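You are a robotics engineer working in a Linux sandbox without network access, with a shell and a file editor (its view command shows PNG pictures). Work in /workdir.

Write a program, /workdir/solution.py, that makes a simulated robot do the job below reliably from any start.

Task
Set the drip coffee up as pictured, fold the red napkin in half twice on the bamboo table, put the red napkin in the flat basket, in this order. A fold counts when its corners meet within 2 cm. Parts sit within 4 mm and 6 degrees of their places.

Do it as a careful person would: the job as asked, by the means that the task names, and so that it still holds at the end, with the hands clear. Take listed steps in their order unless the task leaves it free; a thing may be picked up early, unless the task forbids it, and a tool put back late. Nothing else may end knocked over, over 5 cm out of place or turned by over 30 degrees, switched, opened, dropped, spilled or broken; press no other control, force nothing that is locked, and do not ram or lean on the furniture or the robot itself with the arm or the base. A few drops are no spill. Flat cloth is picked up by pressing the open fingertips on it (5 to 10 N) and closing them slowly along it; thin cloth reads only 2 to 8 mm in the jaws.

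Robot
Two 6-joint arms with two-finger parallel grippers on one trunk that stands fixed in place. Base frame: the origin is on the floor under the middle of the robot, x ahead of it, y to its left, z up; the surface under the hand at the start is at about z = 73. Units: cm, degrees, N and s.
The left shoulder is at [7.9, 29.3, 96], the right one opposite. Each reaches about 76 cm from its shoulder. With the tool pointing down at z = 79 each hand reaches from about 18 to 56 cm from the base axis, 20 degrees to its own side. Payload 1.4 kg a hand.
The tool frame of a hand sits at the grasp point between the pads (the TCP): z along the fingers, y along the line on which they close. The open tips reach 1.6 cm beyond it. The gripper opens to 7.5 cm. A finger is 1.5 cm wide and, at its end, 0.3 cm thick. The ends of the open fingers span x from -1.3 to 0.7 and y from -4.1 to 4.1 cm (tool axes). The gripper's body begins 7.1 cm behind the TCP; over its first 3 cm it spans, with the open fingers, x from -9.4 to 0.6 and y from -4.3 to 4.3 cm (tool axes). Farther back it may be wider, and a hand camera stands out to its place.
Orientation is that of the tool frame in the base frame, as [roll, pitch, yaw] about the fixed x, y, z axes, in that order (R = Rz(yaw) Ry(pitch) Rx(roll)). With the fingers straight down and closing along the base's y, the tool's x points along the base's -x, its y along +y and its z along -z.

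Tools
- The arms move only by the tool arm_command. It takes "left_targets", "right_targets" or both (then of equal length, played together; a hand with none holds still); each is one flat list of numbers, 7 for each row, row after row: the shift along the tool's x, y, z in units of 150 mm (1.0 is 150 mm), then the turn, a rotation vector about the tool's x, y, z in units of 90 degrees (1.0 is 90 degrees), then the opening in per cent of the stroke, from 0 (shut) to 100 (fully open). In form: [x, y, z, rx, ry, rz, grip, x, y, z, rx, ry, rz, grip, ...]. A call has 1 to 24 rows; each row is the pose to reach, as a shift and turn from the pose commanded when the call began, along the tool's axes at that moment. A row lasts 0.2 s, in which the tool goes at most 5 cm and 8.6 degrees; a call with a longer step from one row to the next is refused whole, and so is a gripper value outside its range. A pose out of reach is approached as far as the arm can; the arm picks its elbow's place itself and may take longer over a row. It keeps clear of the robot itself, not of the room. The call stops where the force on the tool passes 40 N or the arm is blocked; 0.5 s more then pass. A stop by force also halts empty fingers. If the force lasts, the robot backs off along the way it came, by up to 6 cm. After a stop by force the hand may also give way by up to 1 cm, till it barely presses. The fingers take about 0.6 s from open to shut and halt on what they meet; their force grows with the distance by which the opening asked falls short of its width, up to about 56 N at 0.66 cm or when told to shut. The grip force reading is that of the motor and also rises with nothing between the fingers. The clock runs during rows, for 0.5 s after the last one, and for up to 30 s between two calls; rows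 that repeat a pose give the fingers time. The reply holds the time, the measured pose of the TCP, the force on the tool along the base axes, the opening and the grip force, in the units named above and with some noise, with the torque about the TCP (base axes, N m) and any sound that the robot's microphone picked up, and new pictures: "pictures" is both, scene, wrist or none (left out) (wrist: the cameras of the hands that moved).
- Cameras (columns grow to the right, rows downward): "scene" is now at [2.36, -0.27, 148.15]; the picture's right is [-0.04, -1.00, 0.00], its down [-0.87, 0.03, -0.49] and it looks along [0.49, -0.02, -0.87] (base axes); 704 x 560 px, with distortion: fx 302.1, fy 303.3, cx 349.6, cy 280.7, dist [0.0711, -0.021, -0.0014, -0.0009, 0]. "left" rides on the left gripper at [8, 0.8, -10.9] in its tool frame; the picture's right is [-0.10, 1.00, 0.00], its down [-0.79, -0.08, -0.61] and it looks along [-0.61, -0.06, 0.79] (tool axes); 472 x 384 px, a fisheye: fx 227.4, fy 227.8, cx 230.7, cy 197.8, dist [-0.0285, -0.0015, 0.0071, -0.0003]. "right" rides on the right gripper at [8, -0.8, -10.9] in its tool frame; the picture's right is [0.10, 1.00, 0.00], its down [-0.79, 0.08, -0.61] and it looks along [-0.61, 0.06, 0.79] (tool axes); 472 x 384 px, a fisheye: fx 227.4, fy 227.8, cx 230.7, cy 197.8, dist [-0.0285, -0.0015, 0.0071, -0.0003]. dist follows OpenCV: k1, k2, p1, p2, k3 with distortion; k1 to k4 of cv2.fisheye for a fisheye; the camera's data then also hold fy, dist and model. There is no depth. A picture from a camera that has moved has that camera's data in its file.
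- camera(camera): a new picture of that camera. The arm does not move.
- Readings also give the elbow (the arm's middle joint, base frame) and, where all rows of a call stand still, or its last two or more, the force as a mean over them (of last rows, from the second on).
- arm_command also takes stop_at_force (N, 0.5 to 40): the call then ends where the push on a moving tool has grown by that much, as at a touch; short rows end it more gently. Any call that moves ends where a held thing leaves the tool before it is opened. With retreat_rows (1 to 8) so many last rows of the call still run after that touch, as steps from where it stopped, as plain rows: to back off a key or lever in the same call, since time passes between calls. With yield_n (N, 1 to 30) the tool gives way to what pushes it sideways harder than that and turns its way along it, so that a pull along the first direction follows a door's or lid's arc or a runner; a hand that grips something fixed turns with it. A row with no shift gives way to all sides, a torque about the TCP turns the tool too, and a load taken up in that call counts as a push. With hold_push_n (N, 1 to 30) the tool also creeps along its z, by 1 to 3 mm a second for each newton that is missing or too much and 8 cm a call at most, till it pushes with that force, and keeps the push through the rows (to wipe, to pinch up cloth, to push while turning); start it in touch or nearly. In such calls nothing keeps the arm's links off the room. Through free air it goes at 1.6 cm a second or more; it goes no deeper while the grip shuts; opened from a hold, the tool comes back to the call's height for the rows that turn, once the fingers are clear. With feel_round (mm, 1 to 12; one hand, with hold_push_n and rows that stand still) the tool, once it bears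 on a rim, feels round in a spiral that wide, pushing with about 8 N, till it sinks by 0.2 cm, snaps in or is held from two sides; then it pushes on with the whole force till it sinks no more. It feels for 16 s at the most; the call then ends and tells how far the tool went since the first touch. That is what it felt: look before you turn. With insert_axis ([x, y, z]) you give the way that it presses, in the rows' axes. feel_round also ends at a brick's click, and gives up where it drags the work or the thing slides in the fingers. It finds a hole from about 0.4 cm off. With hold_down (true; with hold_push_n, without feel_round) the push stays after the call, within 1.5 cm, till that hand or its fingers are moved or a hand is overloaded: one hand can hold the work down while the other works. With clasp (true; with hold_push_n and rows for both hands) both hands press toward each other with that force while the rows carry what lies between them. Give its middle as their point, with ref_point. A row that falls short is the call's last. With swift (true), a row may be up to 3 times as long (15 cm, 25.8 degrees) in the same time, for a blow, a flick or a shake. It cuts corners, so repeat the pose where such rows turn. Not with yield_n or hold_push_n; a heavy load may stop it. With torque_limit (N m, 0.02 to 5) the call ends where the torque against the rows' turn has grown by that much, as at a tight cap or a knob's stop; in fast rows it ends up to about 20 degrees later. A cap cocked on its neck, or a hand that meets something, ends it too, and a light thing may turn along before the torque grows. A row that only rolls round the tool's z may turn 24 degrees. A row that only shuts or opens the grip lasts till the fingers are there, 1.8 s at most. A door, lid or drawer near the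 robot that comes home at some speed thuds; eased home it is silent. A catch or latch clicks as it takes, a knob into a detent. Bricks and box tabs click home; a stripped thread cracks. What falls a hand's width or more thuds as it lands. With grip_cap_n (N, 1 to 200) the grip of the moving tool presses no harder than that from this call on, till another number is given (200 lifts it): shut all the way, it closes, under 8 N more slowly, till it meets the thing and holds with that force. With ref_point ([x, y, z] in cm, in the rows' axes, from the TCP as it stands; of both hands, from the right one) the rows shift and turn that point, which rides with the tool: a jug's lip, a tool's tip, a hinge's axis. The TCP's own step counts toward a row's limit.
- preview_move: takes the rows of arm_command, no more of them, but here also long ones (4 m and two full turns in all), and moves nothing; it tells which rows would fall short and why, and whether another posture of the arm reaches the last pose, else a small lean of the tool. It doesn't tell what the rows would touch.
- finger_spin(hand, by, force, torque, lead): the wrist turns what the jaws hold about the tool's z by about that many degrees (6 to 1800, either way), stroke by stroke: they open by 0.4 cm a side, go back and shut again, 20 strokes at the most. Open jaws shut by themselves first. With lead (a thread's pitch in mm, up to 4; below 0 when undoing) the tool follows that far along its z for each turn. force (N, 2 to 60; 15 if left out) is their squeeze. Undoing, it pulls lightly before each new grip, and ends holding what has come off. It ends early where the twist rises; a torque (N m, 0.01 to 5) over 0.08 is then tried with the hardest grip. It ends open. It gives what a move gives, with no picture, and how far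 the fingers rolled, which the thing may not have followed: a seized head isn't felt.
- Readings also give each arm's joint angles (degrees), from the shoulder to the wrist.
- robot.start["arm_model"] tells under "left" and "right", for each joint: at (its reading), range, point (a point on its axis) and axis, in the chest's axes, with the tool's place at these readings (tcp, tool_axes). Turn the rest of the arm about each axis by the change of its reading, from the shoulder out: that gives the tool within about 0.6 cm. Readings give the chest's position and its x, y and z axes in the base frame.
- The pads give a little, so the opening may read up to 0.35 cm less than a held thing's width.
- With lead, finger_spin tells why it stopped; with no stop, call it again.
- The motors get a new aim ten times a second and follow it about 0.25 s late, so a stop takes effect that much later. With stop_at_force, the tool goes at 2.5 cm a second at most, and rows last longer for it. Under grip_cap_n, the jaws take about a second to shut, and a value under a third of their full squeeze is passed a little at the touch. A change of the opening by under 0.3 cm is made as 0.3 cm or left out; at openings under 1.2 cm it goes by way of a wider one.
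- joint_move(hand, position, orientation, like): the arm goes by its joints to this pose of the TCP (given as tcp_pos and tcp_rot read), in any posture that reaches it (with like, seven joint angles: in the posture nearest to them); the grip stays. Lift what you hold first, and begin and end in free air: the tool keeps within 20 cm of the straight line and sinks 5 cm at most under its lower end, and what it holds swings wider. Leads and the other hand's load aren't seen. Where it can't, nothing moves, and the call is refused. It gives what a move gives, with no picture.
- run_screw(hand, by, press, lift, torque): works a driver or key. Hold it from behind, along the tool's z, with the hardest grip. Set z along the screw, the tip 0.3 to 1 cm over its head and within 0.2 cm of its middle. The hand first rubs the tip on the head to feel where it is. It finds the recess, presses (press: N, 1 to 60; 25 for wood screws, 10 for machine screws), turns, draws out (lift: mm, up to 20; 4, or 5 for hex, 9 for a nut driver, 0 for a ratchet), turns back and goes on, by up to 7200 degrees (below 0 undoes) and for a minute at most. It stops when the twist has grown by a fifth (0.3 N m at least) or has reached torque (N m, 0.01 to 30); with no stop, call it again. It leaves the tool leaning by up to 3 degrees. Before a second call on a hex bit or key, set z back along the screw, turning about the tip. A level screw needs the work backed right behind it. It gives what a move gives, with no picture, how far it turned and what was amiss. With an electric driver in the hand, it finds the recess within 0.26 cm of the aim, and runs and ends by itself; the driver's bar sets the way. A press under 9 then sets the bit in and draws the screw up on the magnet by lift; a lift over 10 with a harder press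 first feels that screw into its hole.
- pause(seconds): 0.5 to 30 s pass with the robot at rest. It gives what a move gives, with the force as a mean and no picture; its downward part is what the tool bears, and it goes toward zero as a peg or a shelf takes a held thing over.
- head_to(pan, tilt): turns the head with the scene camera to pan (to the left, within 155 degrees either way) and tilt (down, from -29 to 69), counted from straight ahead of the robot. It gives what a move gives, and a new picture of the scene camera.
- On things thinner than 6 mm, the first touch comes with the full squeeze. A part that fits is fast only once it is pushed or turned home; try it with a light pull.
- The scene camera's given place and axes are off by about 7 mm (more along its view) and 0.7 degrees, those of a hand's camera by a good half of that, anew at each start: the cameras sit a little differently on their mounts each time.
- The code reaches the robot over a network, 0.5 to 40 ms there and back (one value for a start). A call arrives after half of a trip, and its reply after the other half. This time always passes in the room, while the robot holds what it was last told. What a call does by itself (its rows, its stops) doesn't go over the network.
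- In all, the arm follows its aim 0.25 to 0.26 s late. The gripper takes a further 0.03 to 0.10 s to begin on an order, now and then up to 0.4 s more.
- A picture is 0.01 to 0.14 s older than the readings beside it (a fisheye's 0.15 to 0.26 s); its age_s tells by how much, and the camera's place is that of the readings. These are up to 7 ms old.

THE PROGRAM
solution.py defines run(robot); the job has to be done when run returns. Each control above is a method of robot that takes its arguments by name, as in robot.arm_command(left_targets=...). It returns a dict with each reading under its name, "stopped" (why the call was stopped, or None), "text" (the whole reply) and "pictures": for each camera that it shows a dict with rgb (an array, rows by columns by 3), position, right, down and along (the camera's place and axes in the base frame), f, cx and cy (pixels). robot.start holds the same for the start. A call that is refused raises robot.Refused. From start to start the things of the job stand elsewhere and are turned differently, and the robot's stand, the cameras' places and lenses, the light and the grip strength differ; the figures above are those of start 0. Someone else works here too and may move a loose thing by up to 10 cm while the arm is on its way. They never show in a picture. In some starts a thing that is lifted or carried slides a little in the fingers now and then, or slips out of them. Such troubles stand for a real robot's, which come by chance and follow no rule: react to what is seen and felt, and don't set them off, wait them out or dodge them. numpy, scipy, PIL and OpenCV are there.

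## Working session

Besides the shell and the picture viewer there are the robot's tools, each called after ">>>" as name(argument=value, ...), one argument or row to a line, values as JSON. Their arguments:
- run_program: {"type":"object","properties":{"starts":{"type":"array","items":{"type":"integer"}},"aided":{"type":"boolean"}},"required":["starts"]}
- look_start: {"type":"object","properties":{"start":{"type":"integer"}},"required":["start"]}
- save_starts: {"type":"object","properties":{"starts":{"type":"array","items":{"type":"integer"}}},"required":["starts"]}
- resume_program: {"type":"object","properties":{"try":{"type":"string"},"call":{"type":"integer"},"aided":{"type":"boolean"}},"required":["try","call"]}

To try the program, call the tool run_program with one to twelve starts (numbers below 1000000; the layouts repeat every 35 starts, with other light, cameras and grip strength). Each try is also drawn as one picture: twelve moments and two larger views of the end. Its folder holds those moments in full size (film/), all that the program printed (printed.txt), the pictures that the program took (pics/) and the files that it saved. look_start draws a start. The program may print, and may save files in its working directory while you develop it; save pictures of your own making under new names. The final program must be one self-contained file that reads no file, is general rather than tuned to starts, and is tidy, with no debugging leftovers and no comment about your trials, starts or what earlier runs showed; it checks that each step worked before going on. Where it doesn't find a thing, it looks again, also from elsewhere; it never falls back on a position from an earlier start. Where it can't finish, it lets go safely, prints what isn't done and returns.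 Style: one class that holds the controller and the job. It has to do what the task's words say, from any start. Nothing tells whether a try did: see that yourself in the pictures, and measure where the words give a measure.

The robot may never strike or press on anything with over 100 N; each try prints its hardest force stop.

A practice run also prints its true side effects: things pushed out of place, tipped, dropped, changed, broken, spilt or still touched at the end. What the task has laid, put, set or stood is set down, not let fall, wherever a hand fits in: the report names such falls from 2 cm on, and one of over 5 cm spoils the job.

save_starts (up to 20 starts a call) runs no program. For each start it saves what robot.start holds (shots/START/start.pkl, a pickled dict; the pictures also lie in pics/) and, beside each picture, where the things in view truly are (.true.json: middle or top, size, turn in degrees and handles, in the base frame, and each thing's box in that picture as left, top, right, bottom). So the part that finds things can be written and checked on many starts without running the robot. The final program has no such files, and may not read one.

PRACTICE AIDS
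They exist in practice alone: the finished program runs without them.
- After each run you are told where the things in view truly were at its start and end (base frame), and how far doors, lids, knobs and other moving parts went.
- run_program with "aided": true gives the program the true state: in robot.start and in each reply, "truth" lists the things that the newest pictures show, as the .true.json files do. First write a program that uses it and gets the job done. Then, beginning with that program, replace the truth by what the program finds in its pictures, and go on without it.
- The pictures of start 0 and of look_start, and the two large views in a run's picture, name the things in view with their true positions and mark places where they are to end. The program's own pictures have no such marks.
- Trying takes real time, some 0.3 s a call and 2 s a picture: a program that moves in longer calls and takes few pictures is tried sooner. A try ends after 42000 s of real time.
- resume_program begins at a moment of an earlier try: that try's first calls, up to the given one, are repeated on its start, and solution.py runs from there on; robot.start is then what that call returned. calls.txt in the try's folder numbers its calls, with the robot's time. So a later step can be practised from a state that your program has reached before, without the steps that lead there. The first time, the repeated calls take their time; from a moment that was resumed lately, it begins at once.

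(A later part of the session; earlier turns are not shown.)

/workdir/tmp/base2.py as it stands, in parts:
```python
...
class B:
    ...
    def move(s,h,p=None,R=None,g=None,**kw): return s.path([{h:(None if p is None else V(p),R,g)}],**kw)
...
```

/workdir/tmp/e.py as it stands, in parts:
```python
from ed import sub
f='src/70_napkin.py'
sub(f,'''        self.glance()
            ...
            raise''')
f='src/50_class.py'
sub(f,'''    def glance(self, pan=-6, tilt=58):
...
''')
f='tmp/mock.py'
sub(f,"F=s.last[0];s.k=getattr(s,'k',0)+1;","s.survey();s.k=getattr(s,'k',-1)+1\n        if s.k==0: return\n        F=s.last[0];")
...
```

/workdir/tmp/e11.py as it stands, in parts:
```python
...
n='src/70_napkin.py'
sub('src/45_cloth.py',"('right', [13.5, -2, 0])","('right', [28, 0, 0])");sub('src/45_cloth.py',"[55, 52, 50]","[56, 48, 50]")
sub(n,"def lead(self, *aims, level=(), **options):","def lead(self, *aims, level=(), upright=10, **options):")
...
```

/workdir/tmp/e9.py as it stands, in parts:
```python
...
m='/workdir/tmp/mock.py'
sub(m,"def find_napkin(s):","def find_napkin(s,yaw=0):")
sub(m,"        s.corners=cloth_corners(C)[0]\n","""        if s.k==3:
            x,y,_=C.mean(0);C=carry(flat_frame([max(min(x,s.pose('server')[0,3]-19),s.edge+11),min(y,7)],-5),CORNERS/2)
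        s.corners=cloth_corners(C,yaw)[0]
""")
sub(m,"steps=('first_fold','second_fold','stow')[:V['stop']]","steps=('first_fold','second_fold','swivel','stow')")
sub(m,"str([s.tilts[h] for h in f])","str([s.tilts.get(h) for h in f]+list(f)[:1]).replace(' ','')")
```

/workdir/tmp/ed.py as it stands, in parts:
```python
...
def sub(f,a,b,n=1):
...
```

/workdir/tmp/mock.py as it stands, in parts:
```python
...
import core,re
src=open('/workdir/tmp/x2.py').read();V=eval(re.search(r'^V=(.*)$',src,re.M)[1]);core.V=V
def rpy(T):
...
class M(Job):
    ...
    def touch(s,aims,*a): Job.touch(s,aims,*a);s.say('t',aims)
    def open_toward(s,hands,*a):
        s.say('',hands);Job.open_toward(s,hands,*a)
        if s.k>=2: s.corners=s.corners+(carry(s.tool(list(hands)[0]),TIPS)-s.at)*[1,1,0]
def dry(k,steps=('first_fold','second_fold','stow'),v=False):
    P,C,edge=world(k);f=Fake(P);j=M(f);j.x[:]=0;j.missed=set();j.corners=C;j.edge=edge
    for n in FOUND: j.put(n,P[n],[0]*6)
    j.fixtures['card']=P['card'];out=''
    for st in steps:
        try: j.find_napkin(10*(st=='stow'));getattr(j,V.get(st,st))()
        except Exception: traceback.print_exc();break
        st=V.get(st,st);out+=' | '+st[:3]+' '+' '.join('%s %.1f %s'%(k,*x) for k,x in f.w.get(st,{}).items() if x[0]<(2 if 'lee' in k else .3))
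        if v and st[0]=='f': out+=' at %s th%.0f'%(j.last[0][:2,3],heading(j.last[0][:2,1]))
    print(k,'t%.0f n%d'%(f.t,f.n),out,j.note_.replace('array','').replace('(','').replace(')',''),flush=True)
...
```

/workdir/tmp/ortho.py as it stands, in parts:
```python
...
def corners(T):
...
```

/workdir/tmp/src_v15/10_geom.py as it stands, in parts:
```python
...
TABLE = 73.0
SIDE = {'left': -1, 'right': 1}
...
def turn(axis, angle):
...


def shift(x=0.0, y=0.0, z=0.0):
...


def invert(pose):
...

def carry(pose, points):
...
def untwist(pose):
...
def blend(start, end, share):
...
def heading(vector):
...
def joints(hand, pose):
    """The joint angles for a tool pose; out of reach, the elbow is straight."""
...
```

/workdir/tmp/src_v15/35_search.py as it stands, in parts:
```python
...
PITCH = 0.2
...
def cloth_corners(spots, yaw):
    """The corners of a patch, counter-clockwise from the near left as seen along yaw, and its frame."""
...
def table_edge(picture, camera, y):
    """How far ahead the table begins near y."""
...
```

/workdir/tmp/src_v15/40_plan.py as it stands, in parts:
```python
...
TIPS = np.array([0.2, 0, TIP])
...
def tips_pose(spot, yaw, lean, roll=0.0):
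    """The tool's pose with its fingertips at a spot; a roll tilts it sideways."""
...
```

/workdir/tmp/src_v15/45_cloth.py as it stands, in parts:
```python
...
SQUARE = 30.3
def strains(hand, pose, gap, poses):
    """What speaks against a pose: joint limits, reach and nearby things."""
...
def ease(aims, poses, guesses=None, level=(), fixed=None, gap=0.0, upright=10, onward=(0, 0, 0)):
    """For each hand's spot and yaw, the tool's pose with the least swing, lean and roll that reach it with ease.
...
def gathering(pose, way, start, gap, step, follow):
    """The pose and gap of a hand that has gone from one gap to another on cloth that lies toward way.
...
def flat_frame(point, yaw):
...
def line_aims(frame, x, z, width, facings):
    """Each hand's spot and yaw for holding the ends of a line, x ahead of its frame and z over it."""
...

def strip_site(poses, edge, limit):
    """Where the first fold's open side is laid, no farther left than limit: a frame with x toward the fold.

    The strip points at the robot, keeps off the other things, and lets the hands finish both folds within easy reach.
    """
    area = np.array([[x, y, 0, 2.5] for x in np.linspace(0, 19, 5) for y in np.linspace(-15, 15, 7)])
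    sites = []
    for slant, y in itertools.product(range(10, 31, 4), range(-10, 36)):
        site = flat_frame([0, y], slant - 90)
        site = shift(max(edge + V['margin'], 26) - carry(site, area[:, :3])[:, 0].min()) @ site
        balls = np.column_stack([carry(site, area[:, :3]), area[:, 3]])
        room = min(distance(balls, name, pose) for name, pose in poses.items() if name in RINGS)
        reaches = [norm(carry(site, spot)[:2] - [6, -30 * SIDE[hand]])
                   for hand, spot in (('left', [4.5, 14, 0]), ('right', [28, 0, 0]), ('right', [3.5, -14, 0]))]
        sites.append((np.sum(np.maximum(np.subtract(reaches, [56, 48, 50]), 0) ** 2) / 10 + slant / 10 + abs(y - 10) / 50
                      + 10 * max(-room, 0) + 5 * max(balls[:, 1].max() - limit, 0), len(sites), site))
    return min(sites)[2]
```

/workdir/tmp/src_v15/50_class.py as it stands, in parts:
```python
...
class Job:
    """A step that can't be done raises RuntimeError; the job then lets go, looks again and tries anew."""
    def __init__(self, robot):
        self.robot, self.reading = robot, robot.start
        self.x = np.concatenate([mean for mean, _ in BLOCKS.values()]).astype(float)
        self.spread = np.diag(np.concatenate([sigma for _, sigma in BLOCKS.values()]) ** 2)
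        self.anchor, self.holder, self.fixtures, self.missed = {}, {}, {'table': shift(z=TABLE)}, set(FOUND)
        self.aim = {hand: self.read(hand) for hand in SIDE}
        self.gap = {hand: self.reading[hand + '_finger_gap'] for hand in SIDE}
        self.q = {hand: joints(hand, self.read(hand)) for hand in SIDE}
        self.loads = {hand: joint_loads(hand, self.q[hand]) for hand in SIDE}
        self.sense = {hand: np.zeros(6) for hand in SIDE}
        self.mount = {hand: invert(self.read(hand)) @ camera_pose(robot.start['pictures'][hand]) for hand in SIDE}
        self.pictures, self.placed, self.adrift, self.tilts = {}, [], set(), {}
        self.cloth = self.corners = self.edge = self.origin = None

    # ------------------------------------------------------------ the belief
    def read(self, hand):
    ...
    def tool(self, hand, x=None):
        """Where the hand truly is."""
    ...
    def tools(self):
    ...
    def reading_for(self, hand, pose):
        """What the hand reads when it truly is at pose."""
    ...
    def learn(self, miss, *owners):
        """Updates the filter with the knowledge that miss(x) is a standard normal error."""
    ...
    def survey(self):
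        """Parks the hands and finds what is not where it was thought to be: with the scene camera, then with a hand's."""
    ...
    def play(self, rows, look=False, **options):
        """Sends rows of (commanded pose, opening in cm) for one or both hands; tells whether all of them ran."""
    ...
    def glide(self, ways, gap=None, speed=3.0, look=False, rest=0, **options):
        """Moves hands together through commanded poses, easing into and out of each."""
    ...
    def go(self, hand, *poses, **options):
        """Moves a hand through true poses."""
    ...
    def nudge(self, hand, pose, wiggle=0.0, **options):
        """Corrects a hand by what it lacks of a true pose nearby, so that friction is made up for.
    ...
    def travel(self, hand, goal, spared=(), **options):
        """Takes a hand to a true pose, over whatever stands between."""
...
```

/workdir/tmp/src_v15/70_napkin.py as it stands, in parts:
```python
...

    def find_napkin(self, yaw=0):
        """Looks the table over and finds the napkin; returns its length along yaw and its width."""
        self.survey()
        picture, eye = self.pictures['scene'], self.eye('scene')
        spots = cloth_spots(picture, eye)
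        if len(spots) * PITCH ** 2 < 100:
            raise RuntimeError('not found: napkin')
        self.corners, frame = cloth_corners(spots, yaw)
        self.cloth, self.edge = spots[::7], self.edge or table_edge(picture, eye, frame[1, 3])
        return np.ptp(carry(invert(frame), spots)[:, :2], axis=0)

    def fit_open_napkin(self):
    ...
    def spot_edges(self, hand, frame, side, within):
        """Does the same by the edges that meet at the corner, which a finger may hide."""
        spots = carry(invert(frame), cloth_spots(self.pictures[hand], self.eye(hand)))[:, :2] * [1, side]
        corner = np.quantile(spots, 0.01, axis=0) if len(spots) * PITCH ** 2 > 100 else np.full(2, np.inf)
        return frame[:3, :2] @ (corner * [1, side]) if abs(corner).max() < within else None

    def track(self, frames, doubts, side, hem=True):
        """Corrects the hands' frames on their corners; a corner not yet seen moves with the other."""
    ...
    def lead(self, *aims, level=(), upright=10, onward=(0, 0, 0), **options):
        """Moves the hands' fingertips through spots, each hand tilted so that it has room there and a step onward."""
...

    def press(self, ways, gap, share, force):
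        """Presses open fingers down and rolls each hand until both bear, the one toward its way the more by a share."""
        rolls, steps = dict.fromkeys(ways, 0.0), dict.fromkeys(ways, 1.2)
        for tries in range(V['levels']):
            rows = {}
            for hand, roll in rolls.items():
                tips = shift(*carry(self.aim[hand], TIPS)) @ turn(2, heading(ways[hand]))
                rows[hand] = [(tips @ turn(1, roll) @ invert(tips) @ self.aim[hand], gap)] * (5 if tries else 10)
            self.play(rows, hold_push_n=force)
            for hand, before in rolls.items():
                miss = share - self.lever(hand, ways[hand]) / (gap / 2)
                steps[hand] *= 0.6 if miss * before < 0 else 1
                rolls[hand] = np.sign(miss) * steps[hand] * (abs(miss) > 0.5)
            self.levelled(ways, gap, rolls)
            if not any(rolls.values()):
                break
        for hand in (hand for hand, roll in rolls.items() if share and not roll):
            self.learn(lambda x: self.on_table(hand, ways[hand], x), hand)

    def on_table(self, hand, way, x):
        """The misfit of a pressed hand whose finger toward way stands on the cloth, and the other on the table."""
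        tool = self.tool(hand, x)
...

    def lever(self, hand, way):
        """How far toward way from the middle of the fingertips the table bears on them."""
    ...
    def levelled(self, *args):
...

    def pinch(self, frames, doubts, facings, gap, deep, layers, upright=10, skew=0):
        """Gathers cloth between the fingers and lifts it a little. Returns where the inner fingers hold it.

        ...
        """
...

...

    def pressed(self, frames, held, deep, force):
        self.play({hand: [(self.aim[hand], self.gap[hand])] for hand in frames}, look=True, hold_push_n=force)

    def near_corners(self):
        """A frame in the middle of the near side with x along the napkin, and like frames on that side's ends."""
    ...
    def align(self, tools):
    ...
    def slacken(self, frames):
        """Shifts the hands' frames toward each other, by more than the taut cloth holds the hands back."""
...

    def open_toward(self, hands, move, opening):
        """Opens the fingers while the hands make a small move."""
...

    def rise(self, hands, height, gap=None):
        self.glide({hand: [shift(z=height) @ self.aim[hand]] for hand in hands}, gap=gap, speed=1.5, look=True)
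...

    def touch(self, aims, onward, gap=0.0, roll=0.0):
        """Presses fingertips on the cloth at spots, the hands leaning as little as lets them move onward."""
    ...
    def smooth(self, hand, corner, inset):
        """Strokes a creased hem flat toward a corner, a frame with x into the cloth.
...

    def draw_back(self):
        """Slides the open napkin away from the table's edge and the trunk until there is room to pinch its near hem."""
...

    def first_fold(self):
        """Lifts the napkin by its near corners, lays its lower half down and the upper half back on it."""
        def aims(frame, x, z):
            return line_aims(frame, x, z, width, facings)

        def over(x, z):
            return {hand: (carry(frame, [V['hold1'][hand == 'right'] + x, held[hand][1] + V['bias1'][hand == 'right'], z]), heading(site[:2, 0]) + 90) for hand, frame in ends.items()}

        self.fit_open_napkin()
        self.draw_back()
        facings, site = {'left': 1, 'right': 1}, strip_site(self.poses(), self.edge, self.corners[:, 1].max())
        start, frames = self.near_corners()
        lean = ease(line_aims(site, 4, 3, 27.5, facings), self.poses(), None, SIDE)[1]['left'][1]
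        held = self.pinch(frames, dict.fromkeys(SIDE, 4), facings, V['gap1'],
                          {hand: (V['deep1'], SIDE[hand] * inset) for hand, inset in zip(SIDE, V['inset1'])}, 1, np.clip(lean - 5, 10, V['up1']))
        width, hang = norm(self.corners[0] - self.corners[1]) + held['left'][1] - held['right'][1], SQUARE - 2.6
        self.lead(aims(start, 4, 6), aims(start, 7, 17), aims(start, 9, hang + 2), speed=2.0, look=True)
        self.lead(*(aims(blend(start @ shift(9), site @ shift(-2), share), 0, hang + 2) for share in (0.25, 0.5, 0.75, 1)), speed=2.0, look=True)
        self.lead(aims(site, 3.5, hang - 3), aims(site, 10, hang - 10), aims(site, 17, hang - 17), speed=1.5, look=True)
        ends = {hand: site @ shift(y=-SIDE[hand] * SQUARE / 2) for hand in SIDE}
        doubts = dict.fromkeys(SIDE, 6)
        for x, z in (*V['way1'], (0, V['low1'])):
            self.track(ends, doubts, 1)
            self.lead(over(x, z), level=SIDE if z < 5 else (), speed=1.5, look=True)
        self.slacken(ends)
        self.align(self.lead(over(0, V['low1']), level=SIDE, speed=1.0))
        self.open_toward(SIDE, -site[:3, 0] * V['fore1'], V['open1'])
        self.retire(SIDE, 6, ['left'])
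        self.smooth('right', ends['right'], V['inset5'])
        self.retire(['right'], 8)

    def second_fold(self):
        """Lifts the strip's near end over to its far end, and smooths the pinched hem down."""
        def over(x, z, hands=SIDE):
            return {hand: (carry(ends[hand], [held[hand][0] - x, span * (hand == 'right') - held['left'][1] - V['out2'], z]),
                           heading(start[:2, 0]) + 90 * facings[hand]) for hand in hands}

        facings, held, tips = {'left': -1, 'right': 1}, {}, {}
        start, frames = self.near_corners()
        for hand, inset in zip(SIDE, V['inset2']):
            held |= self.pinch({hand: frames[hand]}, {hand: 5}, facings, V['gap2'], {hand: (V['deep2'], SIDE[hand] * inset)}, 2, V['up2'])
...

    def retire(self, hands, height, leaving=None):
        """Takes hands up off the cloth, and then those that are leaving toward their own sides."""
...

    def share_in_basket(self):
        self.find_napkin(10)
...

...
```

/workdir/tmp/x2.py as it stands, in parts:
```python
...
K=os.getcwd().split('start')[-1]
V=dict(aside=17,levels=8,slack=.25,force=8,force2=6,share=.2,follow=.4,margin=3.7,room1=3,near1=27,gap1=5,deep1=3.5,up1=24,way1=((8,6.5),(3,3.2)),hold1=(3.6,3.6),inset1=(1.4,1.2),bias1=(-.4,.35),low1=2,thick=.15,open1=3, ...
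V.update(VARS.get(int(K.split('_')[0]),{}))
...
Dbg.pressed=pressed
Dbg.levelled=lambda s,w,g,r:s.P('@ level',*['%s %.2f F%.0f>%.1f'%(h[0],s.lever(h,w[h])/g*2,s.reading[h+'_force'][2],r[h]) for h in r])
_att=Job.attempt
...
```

```bash
cd /workdir/tmp; cat > e16.py <<'E'
from ed import sub
f='src/70_napkin.py'
s=open('/workdir/'+f).read()
def between(a,b): return s[s.index(a):s.index(b)]
sub(f,"""    def find_napkin(self, yaw=0):
        \"\"\"Looks the table over and finds the napkin; returns its length along yaw and its width.\"\"\"""","""    def find_napkin(self):
        \"\"\"Looks the table over and finds the napkin; returns its length along its yaw and its width.\"\"\"""")
sub(f,"""cloth_corners(spots, yaw)
        self.cloth, self.edge = spots[::7], self.edge or table_edge(picture, eye, frame[1, 3])""","""cloth_corners(spots, self.yaw)
        self.cloth, self.yaw = spots[::7], heading(frame[:2, 0])
        self.edge = self.edge or table_edge(picture, eye, frame[1, 3])""")
sub('src/50_class.py',"self.cloth = self.corners = self.edge = self.origin = None","self.cloth = self.corners = self.edge = self.origin = None\n        self.yaw = 0.0")
sub(f,"""        corner = np.quantile(spots, 0.01, axis=0) if len(spots) * PITCH ** 2 > 100 else np.full(2, np.inf)""","""        spots = spots[(spots < 10).all(1)]
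        corner = np.quantile(spots, 0.015, axis=0) if len(spots) * PITCH ** 2 > 35 else np.full(2, np.inf)""")
sub(f,between("    def press(","    def on_table("),'''    def press(self, ways, shares, force):
        """Presses open fingers down and rolls each hand until both bear, the one toward its way the more by a share."""
        rolls, steps = dict.fromkeys(ways, 0.0), dict.fromkeys(ways, 1.2)
        for tries in range(V['levels']):
            rows = {}
            for hand, roll in rolls.items():
                tips = shift(*carry(self.aim[hand], TIPS)) @ turn(2, heading(ways[hand]))
                rows[hand] = [(tips @ turn(1, roll) @ invert(tips) @ self.aim[hand], self.gap[hand])] * (5 if tries else 10)
            self.play(rows, hold_push_n=force)
            for hand, before in rolls.items():
                miss = shares[hand] - self.lever(hand, ways[hand]) / (self.gap[hand] / 2)
                steps[hand] *= 0.6 if miss * before < 0 else 1
                rolls[hand] = np.sign(miss) * steps[hand] * (abs(miss) > 0.5)
            self.levelled(ways, rolls)
            if not any(rolls.values()):
                break
        for hand in (hand for hand, roll in rolls.items() if shares[hand] and not roll):
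            self.learn(lambda x: self.on_table(hand, ways[hand], x), hand)

''')
sub(f,between("    def pinch(","    def pressed("),'''    def pinch(self, frames, doubts, facings, spots, layers, upright=10, across=()):
        """Gathers cloth between the fingers and lifts it a little. Returns where in their frames the hands hold it.

        Each hand has a frame on a corner, with x into the cloth, and a spot in it. There its inner finger stands, while
        the outer one sweeps up the hem from the table. The hands in across close across the corner, round their spots.
        """
        def way(hand):
            return (frames[hand] @ turn(2, -45 * SIDE[hand] * (hand in across)))[:3, 0]

        def aim(hand):
            return carry(frames[hand], [*spots[hand], 0]) - way(hand) * gaps[hand] / 2 * hem[hand], heading(way(hand)) + 90 * facings[hand]

        def over(hand, z):
            (spot, yaw), (swing, lean, _) = aim(hand), self.tilts[hand]
            back = z * np.tan(np.radians(lean)) + 0.012 * lean
            return tips_pose(spot + carry(turn(2, yaw + swing), [-back, 0, z]), yaw + swing, lean, -(1 + 0.8 * layers) * hem[hand] * facings[hand])

        def tilt(guesses):
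            self.tilts.update(ease({hand: aim(hand) for hand in frames}, self.poses(), guesses, frames, self.tools(), max(gaps.values()), upright)[1])

        def closing(hand, start, share):
            pose, gap = gathering(self.aim[hand], way(hand), start, start * share, V['thick'] * (layers - 1) * hem[hand], V['follow'] * hem[hand])
            drift = V['drift'] * (layers == 2) * (0.6 + 2.4 * np.tan(np.radians(self.tilts[hand][1]))) * (start - gap) / gaps[hand]
            return shift(*carry(turn(2, aim(hand)[1]), [-drift, 0, 0])) @ pose, gap

        height, hem = 0.5 * layers - 0.3, {hand: hand not in across for hand in frames}
        gaps = {hand: V['gap1'] if hem[hand] else min(2.83 * spots[hand][0] + V['wider'], 7.4) for hand in frames}
        tilt(None)
        for hand in frames:
            self.travel(hand, over(hand, 9), gap=gaps[hand], look=True)
        for z in (height + 4, height + 1):
            self.track(frames, doubts, 1, layers < 4)
            tilt(self.tilts)
            self.glide({hand: [self.reading_for(hand, over(hand, z))] for hand in frames}, speed=2.0, look=True)
        self.anchor.pop('napkin', None)
        self.track(frames, doubts, 1, layers < 4)
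        if max(doubts.values()) >= 6:
            raise RuntimeError("the napkin's corner is not where it was")
        for hand, _ in itertools.product(frames, range(2)):
            if norm((over(hand, height + 0.7) - self.tool(hand))[:2, 3]) > 0.2:
                self.nudge(hand, over(hand, height + 0.7))
        held = {hand: spots[hand] + (carry(self.tool(hand), TIPS) - carry(over(hand, height + 0.7), TIPS)) @ frame[:3, :2]
                for hand, frame in frames.items()}
        self.press({hand: way(hand) for hand in frames}, {hand: V['share'] * hem[hand] for hand in frames}, V['force'])
        self.pressed(frames, held, spots, V['force'])
        for _ in range(4):
            starts = {hand: self.reading[hand + '_finger_gap'] for hand in frames}
            shares = [*np.linspace(1, 0, int(max(starts.values()) / 0.35) + 2)[1:], 0, 0]
            if self.play({hand: [closing(hand, starts[hand], share) for share in shares] for hand in frames}, look=True, hold_push_n=V['force']):
                break
        self.rise(frames, 3, 0)
        if not all(map(self.holds_cloth, frames)):
            raise RuntimeError('the fingers did not catch the napkin')
        return held

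''')
sub(f,between("    def first_fold(","    def retire("),'''    def first_fold(self):
        """Lifts the napkin by its near corners, lays its lower half down and the upper half back on it."""
        def turned(aims):
            return {hand: (spot, yaw - V['turn1'] * (hand in across)) for hand, (spot, yaw) in aims.items()}

        def aims(frame, x, z):
            return turned(line_aims(frame, x, z, width, facings))

        def over(x, z):
            return turned({hand: (carry(frame, [V['hold1'][hand == 'right'] + x, held[hand][1] + V['bias1'][hand == 'right'], z]), heading(site[:2, 0]) + 90) for hand, frame in ends.items()})

        self.fit_open_napkin()
        self.draw_back()
        facings, site = {'left': 1, 'right': 1}, strip_site(self.poses(), self.edge, self.corners[:, 1].max())
        start, frames = self.near_corners()
        lean, across = ease(line_aims(site, 4, 3, 27.5, facings), self.poses(), None, SIDE)[1]['left'][1], ['right'] * bool(V['cone'])
        spots = {hand: (V['cone'], V['cone']) if hand in across else (V['deep1'], SIDE[hand] * inset) for hand, inset in zip(SIDE, V['inset1'])}
        held = self.pinch(frames, dict.fromkeys(SIDE, 4), facings, spots, 1, np.clip(lean - 5, 10, V['up1']), across)
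        width, hang = norm(self.corners[0] - self.corners[1]) + held['left'][1] - held['right'][1] - V['cone'], SQUARE - 2.6
        self.lead(aims(start, 4, 6), aims(start, 7, 17), aims(start, 9, hang + 2), speed=2.0, look=True)
        self.lead(*(aims(blend(start @ shift(9), site @ shift(-2), share), 0, hang + 2) for share in (0.25, 0.5, 0.75, 1)), speed=2.0, look=True)
        self.lead(aims(site, 3.5, hang - 3), aims(site, 10, hang - 10), aims(site, 17, hang - 17), speed=1.5, look=True)
        ends = {hand: site @ shift(y=-SIDE[hand] * SQUARE / 2) for hand in SIDE}
        doubts = dict.fromkeys(SIDE, 6)
        for x, z in (*V['way1'], (0, V['low1'])):
            self.track(ends, doubts, 1)
            self.lead(over(x, z), level=SIDE if z < 5 else (), speed=1.5, look=True)
        self.slacken(ends)
        self.align(self.lead(over(0, V['low1']), level=SIDE, speed=1.0))
        self.open_toward({hand: -site[:3, 0] * V['fore1'] * (hand not in across) for hand in SIDE}, V['open1'])
        self.retire(SIDE, 6)
        self.yaw = heading(site[:2, 1])

    def second_fold(self):
        """Lifts the strip's near end over to its far end, and smooths the pinched hem down."""
        def over(x, z, hands=SIDE):
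            return {hand: (carry(ends[hand], [held[hand][0] - x, V['wide2'] * (hand == 'right') - held[hand][1] - V['out2'], z]),
                           heading(start[:2, 0]) + 90 * facings[hand]) for hand in hands}

        facings, held = {'left': -1, 'right': 1}, {}
        start, frames = self.near_corners()
        for hand, inset in zip(SIDE, V['inset2']):
            held |= self.pinch({hand: frames[hand]}, {hand: 5}, facings, {hand: (V['deep2'], SIDE[hand] * inset)}, 2, V['up2'])
            if hand == 'left':
                self.go(hand, tips_pose([*carry(self.tool(hand), TIPS)[:2], TABLE + V['wait2']], heading(start[:2, 0]) - 90, V['lean2']), speed=2.0)
        back = max(self.corners[2:, 0].mean() - max(V['far'], self.edge + 18), 0)
        ends = dict.fromkeys(SIDE, flat_frame(self.corners[3] - back * start[:3, 0], heading(start[:2, 0]) + 180))
        self.lead(over(-20.5, 6), over(-17.5, 10), over(-11, 11), speed=1.5, look=True)
        doubts, style = {'left': 7}, dict(level=['left'], upright=V['up3'], onward=start[:3, 0] * V['fore2'])
        for x, z in (*V['way2'], (V['over2'], V['low2'])):
            self.track(ends, doubts, -1)
            ends['right'] = ends['left']
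            self.lead(over(x, z), **style, speed=1.5, look=True)
        self.slacken(ends)
        for hand in ('right', 'left'):
            self.align(self.lead(over(V['over2'], V['low2'], [hand]), **style, speed=1.5, look=True))
            self.open_toward({hand: style['onward']}, V['open2'])
            self.retire([hand], 7, {hand} - {'left'})
        self.smooth('left', ends['left'], V['inset4'])
        self.retire(['left'], 8)

    def take_corners(self, hand):
        """Pinches across the folded napkin's open corner. Returns a frame under the fingers, with x away from the cloth."""
        side, frame = SIDE[hand], flat_frame(self.corners[3], self.yaw + 45 + 135 * SIDE[hand])
        self.pinch({hand: frame}, {hand: 5}, {hand: -side}, {hand: (V['deep3'], side * V['deep3'])}, 4, across=[hand])
        return flat_frame(carry(self.tool(hand), TIPS), self.yaw + 45)

    def square_up(self):
        """Gathers the four corners between the fingers, which centres them on each other, and lays them down again."""
        start = self.take_corners('left')
        self.lead(trail('left', start, 1.5, V['high3']), trail('left', start, V['fore3'], V['low3']), level=['left'], speed=1.5, look=True)
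        self.open_toward({'left': np.zeros(3)}, V['open3'])
        if V['pat']:
            self.rise(['left'], 6)
            self.touch(trail('left', start, V['fore3'], 0), np.zeros(3))
        self.retire(['left'], 7)

    def fold(self):
        """Folds the napkin until its outline is that of four layers."""
        for _ in range(3):
            length, width = self.find_napkin()
            if max(length, width) < 21:
                return self.square_up()
            if length < 26 or 21 < width < 26:
                break
            (self.first_fold if width > 21 else self.second_fold)()
        raise RuntimeError('the napkin does not lie fit for folding')

''')
sub(f,between("    def open_toward(","    def rise("),'''    def open_toward(self, moves, opening):
        """Opens the fingers while each hand makes a small move."""
        shares = [*np.linspace(0, 1, int(4 + max(map(norm, moves.values()))) + 1)[1:], 1]
        if not self.play({hand: [(shift(*move * share) @ self.aim[hand], opening * share) for share in shares] for hand, move in moves.items()}, look=True):
            self.play({hand: [(self.aim[hand], opening)] * 3 for hand in moves}, look=True)

''')
sub(f,s[s.index("    def share_in_basket("):],'''    def swivel(self, start, end):
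        """Slides and turns the folded napkin from one frame to another under the left hand's open fingertips."""
        def way(yaw, z=0.0):
            frames = (blend(start, end, share) for share in np.linspace(0, 1, 5))
            return [tips_pose(carry(frame, [0, 0, z]), heading(frame[:2, 0]) + yaw, V['lean5']) for frame in frames]

        poses, gap = self.poses(), V['gap5']
        yaw = min(range(-180, 180, 10), key=lambda yaw: sum(norm(strains('left', pose, gap, poses)) + 0.01 * abs(joints('left', pose)[5]) for pose in way(yaw)))
        self.travel('left', way(yaw, 7)[0], gap=gap, look=True)
        self.go('left', way(yaw, 2.5)[0], speed=2.0)
        for share in np.linspace(0, 1, V['stages'] + 1)[1:]:
            self.press({'left': self.tool('left')[:3, 1] * [1, 1, 0]}, {'left': 0}, V['force5'])
            before = blend(start, end, share - 1 / V['stages'])
            self.glide({'left': [blend(start, end, share) @ invert(before) @ self.aim['left']]}, speed=V['speed5'], look=True, hold_push_n=V['force5'])
        self.retire(['left'], 7)
        self.yaw += 0.8 * untwist(invert(start) @ end)[5]

    def line_up(self):
        """Brings the folded napkin before the server, within the right hand's reach and with its open corner ahead."""
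        x = self.edge + V['lane']
        for _ in range(3):
            start = flat_frame(self.cloth.mean(0), self.yaw)
            end = flat_frame([x, max(30 - np.sqrt(49 ** 2 - (x - 6) ** 2), -8)], self.yaw if V['hang'] else V['yaw5'])
            if norm((end - start)[:3, 3]) < 5 and abs(untwist(invert(start) @ end)[5]) < 20:
                return
            self.swivel(start, end)
            self.find_napkin()

    def draw_into_basket(self):
        """Draws the folded napkin by its corners over the table and along the basket's diagonal over the rim."""
        start, basket = self.take_corners('right'), self.pose('basket')
        end = flat_frame(basket[:3, 3], (heading(basket[:2, 0]) + 45) % 90 - 90)
        if V['hang']:
            self.lead(trail('right', start, -1, 7), trail('right', start, -5, 15), trail('right', start, -8, 22), upright=30, speed=1.5, look=True)
            self.lead(trail('right', flat_frame([self.edge + 9, end[1, 3] + 18], 0), 0, 23), trail('right', end, -8, 23), upright=30, speed=1.5, look=True)
            self.lead(trail('right', end, -7.5, 19), trail('right', end, 0, 11), upright=25, speed=1.0, look=True)
        else:
            x = max(self.edge + V['lane'] - 1.5, 27)
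            bend = flat_frame(carry(end, [(x - end[0, 3]) / end[0, 0], 0, 0]), -70)
            gate = flat_frame([x + 1, min(max(bend[1, 3] + 5, end[1, 3] + 16), start[1, 3] - 4)], -80)
            self.lead(trail('right', start, 2, V['high4']), trail('right', gate, 0, V['high4']), speed=V['speed3'], look=True)
            self.lead(trail('right', bend, 0, V['high5']), speed=V['speed3'], look=True)
        self.lead(trail('right', end, 4, V['high5']), trail('right', end, V['end3'] - 1, V['high5'] - 1.5), speed=V['speed3'], look=True)
        self.align(self.lead(trail('right', end, V['end3'], V['low3'] + 0.5), level=['right'], speed=1.0, look=True))
        self.open_toward({'right': np.zeros(3)}, V['open3'])
        self.rise(['right'], 8)
        self.yaw = heading(end[:2, 0]) - 45

    def share_in_basket(self):
        self.find_napkin()
        return np.mean(abs(carry(invert(self.pose('basket')), self.cloth)[:, :2]).max(1) < 11)

    def stow(self):
        if self.share_in_basket() < 0.1:
            self.line_up()
            self.draw_into_basket()
        if self.share_in_basket() < 0.9:
            raise RuntimeError('the napkin does not lie in the basket')
''')
sub('src/45_cloth.py',"def strip_site(",'''def trail(hand, frame, x, z):
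    """The spot and yaw of a hand that draws a corner along a frame's x."""
    return {hand: (carry(frame, [x, 0, z]), heading(frame[:2, 0]))}


def strip_site(''')
x='tmp/x2.py'
sub(x,"lambda s,w,g,r:","lambda s,w,r:");sub(x,"s.lever(h,w[h])/g*2","s.lever(h,w[h])/s.gap[h]*2")
sub(x,"bias1=(-.4,.35)","bias1=(-.4,.9)");sub(x,"hold1=(3.6,3.6)","hold1=(3.6,3.1)");sub(x,"inset5=2.0,","cone=0,turn1=35,wider=1.6,drift=.7,wide2=13.5,");sub(x,"loose2=.3,gap2=5,","")
sub(x,"inset2=(2.0,1.2)","inset2=(2.4,1.2)")
sub(x,"deep3=3,gap3=7.4,tests='',coffee=0,cap=840","deep3=2.1,high3=5,fore3=4,low3=1.8,open3=4,pat=1,lean5=3,gap5=7,stages=2,force5=6,speed5=1.3,lane=10.5,yaw5=-115,hang=0,high4=4,high5=6.5,speed3=1.2,end3=8,coffee=1,cap=860")
E
python3 e16.py; cd ..; ./build.sh dbg vars x2; cd tmp
python3 - <<'E'
from ed import sub
f='tmp/mock.py'
s=open('/workdir/'+f).read()
sub(f,s[s.index("    def find_napkin(s"):s.index("    def draw_back")],'''    def find_napkin(s):
        s.survey();s.k=getattr(s,'k',-1)+1
        if s.k in(1,2):
            F=s.last[0];B=carry(F,[7,15,0])[0]-max(V['far'],s.edge+18)
            C=carry(F,[[0,15,0],[0,-15,0],[15,-15,0],[15,15,0]] if s.k==1 else [[0,15-B,0],[0,-B,0],[15,-B,0],[15,15-B,0]])
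            s.corners=cloth_corners(C,s.yaw)[0]
        s.cloth=s.corners
        return np.array([15,15])
    def swivel(s,a,b):
        Job.swivel(s,a,b);s.corners=carry(b@invert(a),s.corners);s.yaw=heading(b[:2,0]);s.note_+=' sw%s'%b[:2,3]
    def share_in_basket(s): s.find_napkin();s.q_=getattr(s,'q_',-1)+1;return s.q_
''')
sub(f,"def open_toward(s,hands,*a):","def open_toward(s,hands,*a):")
sub(f,"steps=('first_fold','second_fold','stow')","steps=('first_fold','second_fold','square_up','stow')")
sub(f,"j.find_napkin(10*(st=='stow'))","j.find_napkin()")
sub(f,"st[:3]","st[:5]")
E
time python3 mock.py 0 7 13 28 24 9
```

```text
0 t212 n97  | first  at [43. 24.] th10 | secon  | squar  | stow   p[[0,21,0],[0,21,0]] [[-8,26,0],[21,20,0]] p[[0,13,0]] p[[0,13,0]] [[-14,44,-3]] [[0,22,0]] t[[0,4,0]] p[[-0,10,0]] [[-0,10,0]] t[[0,4,0]] sw[35. -8.] p[[-0,10,0]] [[-0,10,0]]
7 t226 n104  | first  at [41. 10.] th10 | secon  | squar  | stow   t[[2,7,0],[-2,7,0]] p[[-0,11,0],[-0,11,0]] [[-18,16,0],[8,3,0]] p[[1,13,0]] p[[0,13,0]] [[-23,45,-10]] [[0,22,0]] t[[0,4,0]] p[[-0,10,0]] [[-0,10,0]] t[[0,4,0]] sw[30. -8.] p[[-0,10,0]] [[-0,10,0]]
13 t212 n97  | first  at [48. 25.] th10 | secon  | squar  | stow   p[[0,21,0],[0,21,0]] [[-8,30,0],[19,28,0]] p[[0,13,0]] p[[0,13,0]] [[-6,42,-0]] [[-0,22,0]] t[[0,4,0]] p[[-0,10,0]] [[-0,10,0]] t[[0,4,0]] sw[40. -5.] p[[-0,10,0]] [[-0,10,0]]
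28 t215 n97  | first  at [48. 27.] th10 | secon  | squar  | stow   p[[0,22,0],[0,22,0]] [[-7,29,0],[22,32,0]] p[[0,13,0]] p[[0,13,0]] [[-1,40,-8]] [[-0,22,0]] t[[0,4,0]] p[[-0,10,0]] [[-0,10,0]] t[[0,4,0]] sw[40. -5.] p[[-0,10,0]] [[10,32,0]]
24 t216 n99  | first  at [53. 13.] th10 | secon  | squar  | stow   p[[9,20,0],[4,19,0]] [[-20,39,-0],[9,32,0]] p[[0,13,0]] p[[0,13,0]] [[0,40,-3]] [[-0,22,0]] t[[0,4,0]] p[[-0,10,0]] [[-0,10,0]] t[[0,4,0]] sw[45.  1.] p[[-0,10,0]] [[7,33,0]]
9 t216 n100  | first  at [53. 13.] th10 | secon  | squar  | stow   p[[0,21,0],[0,21,0]] [[-20,39,0],[9,32,0]] p[[0,13,0]] p[[0,13,0]] [[0,40,-3]] [[-0,22,0]] t[[0,4,0]] p[[-0,10,0]] [[-0,10,0]] t[[0,4,0]] sw[45.  1.] p[[-0,10,0]] [[5,28,0]]
real	1m14.105s
user	1m13.148s
sys	0m0.207s
```

```bash
cd /workdir/tmp; (python3 mock.py cone=1.7 "hold1=(3.6,2.5)" "bias1=(-.4,1.5)" hang=1 0 7 13 28 24 9 1 5 19 20 > m1.txt &  python3 mock.py 1 2 3 4 5 6 8 10 11 12 > m2.txt; wait); cut -c1-420 m1.txt; cut -c1-170 m2.txt
```

```text
0 t222 n101  | first rlee 1.5 lead at [43. 24.] th10 | secon  | squar  | stow   p[[-0,21,0],[-0,27,0]] [[-3,27,0],[47,24,0]] p[[0,13,0]] p[[0,13,0]] [[-14,44,-3]] [[0,22,0]] t[[0,4,0]] p[[-0,10,0]] [[-0,10,0]] t[[0,4,0]] sw[35. -8.] p[[-0,10,0]] [[-0,10,0]]
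7 t231 n108  | first  at [41. 10.] th10 | secon  | squar  | stow   t[[2,7,0],[-2,7,0]] p[[-0,11,0],[6,8,0]] [[-17,15,-0],[-12,8,0]] p[[1,13,0]] p[[0,13,0]] [[-23,45,-10]] [[0,22,0]] t[[0,4,0]] p[[-0,10,0]] [[-0,10,0]] t[[0,4,0]] sw[30. -8.] p[[-0,10,0]] [[-0,10,0]]
13 t221 n100  | first  at [48. 25.] th10 | secon  | squar  | stow   p[[0,23,0],[-4,26,0]] [[-10,32,0],[41,35,0]] p[[0,13,0]] p[[0,13,0]] [[-6,42,-0]] [[-0,22,0]] t[[0,4,0]] p[[-0,10,0]] [[-0,10,0]] t[[0,4,0]] sw[40. -5.] p[[-0,10,0]] [[-0,10,0]]
28 t223 n100  | first  at [48. 27.] th10 | secon  | squar  | stow   p[[0,21,0],[-5,27,0]] [[-8,30,-0],[43,40,0]] p[[0,13,0]] p[[0,13,0]] [[-1,40,-8]] [[-0,22,0]] t[[0,4,0]] p[[-0,10,0]] [[-0,10,0]] t[[0,4,0]] sw[40. -5.] p[[-0,10,0]] [[10,32,0]]
24 t222 n101  | first room -0.0 lead at [53. 13.] th10 | secon  | squar  | stow   p[[13,22,0],[2,20,0]] [[-23,39,0],[12,37,0]] p[[0,13,0]] p[[0,13,0]] [[0,40,-3]] [[-0,22,0]] t[[0,4,0]] p[[-0,10,0]] [[-0,10,0]] t[[0,4,0]] sw[45.  1.] p[[-2,24,0]] [[7,33,0]]
9 t221 n99  | first room -0.3 lead at [53. 13.] th10 | secon  | squar  | stow   p[[0,21,0],[0,21,0]] [[-23,39,0],[12,37,0]] p[[0,13,0]] p[[0,13,0]] [[0,40,-3]] [[-0,22,0]] t[[0,4,0]] p[[-0,10,0]] [[-0,10,0]] t[[0,4,0]] sw[45.  1.] p[[-2,24,0]] [[5,28,0]]
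1 t217 n100  | first llee -0.8 pinch>travel at [48. 15.] th10 | secon  | squar  | stow   p[[1,20,0],[-0,20,0]] [[-20,30,0],[16,21,0]] p[[0,13,0]] p[[0,13,0]] [[0,40,0]] [[-0,22,0]] t[[0,4,0]] p[[-0,10,0]] [[-0,10,0]] t[[0,4,0]] sw[40. -5.] p[[-0,10,0]] [[0,11,0]]
5 t219 n101  | first  at [53. 13.] th10 | secon  | squar  | stow   p[[-0,21,0],[-0,27,0]] [[-22,38,0],[14,38,0]] p[[0,13,0]] p[[0,13,0]] [[0,40,-3]] [[-0,22,0]] t[[0,4,0]] p[[-0,10,0]] [[-0,10,0]] t[[0,4,0]] sw[45.  1.] p[[-2,24,0]] [[3,23,0]]
19 t218 n100  | first  at [43. 14.] th10 | secon  | squar  | stow   p[[0,14,0],[9,19,0]] [[1,24,0],[-1,23,0]] p[[0,13,0]] p[[0,13,0]] [[0,40,0]] [[-0,22,0]] t[[0,4,0]] p[[-0,10,0]] [[-0,10,0]] t[[0,4,0]] sw[35. -8.] p[[-0,10,0]] [[-0,10,0]]
20 t232 n107  | first rlee 1.4 lead at [43. 20.] th10 | secon  | squar  | stow   t[[0,4,0],[0,15,0]] p[[-0,17,-0],[9,15,0]] [[2,31,0],[12,22,0]] p[[0,13,0]] p[[0,13,0]] [[-15,44,-3]] [[0,22,0]] t[[0,4,0]] p[[-0,10,0]] [[-0,10,0]] t[[0,4,0]] sw[35. -8.] p[[-0,10,0]] [[-0,10,0]]
1 t213 n96  | first llee -0.1 pinch>travel at [48. 15.] th10 | secon  | squar  | stow   p[[0,21,0],[-5,25,0]] [[-9,27,0],[6,21,0]] p[[0,13,0]] p[[0,13,0]] [[0,40,0]] [[-0
2 t225 n103  | first  at [48. 24.] th10 | secon  | squar  | stow   t[[0,4,0],[1,23,0]] p[[0,24,0],[0,24,0]] [[-8,30,-0],[17,26,0]] p[[0,13,0]] p[[0,13,0]] [[0,40,-3]] [[-
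3 t212 n97  | first  at [48. 15.] th10 | secon  | squar  | stow   p[[0,20,0],[0,20,0]] [[-9,27,0],[6,21,0]] p[[0,13,0]] p[[0,13,0]] [[0,40,0]] [[-0,22,0]] t[[0,4,0]] p[[-
4 t212 n96  | first  at [48. 23.] th10 | secon  | squar  | stow   p[[0,21,0],[0,21,0]] [[-9,30,-0],[15,24,0]] p[[0,13,0]] p[[0,13,0]] [[0,40,-2]] [[0,22,0]] t[[0,4,0]] p[
5 t215 n98  | first  at [53. 13.] th10 | secon  | squar  | stow   p[[0,21,0],[0,21,0]] [[-20,39,-0],[9,32,0]] p[[0,13,0]] p[[0,13,0]] [[0,40,-3]] [[-0,22,0]] t[[0,4,0]] p
6 t212 n97  | first  at [43. 10.] th10 | secon  | squar  | stow   p[[0,14,0],[0,14,0]] [[-15,20,0],[5,9,0]] p[[0,13,0]] p[[0,13,0]] [[-8,42,-3]] [[-0,22,0]] t[[0,4,0]] p[
8 t212 n96  | first  at [41. 13.] th10 | secon  | squar  | stow   p[[-5,7,0],[-0,8,0]] [[4,14,-0],[-7,3,0]] p[[1,13,0]] p[[0,13,0]] [[-30,45,-2]] [[0,22,0]] t[[0,4,0]] p[
10 t212 n96  | first  at [48. 23.] th10 | secon  | squar  | stow   p[[0,21,0],[0,21,0]] [[-9,30,-0],[15,24,0]] p[[0,13,0]] p[[0,13,0]] [[0,40,-2]] [[0,22,0]] t[[0,4,0]] p
11 t212 n96  | first rlee 1.4 open_toward>open_toward at [43. 22.] th10 | secon  | squar  | stow   p[[-0,19,0],[-1,18,0]] [[-4,26,0],[5,16,0]] p[[0,13,0]] p[[0,13,0]] [[-
12 t212 n96  | first  at [48. 15.] th10 | secon  | squar  | stow   p[[0,20,0],[0,20,0]] [[-9,27,0],[6,21,0]] p[[0,13,0]] p[[0,13,0]] [[0,40,0]] [[-0,22,0]] t[[0,4,0]] p[[
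```

```bash
cd /workdir/tmp; python3 - <<'E'
from ed import sub
sub('src/70_napkin.py',"""            self.glide({'left': [blend(start, end, share) @ invert(before) @ self.aim['left']]}, speed=V['speed5'], look=True, hold_push_n=V['force5'])""",
"""            steps = (blend(start, end, share - rest / V['stages']) for rest in (0.5, 0))
            self.go('left', *(step @ invert(before) @ self.tool('left') for step in steps), speed=V['speed5'], look=True, hold_push_n=V['force5'])""")
E
cat > vars.py <<'E'

Y=dict(cone=1.7,hold1=(3.6,2.5),bias1=(-.4,1.5));H=dict(hang=1)
VARS={840:{},849:{},858:{},853:H,864:H,869:H,846:Y,854:Y,861:Y,843:Y|H,852:Y|H,874:Y|H}
E
cd ..; ./build.sh dbg vars x2; cd tmp; python3 mock.py 0 | cut -c1-100
```

```text
0 t213 n97  | first  at [43. 24.] th10 | secon  | squar  | stow   p[[0,21,0],[0,21,0]] [[-8,26,0],[2
```

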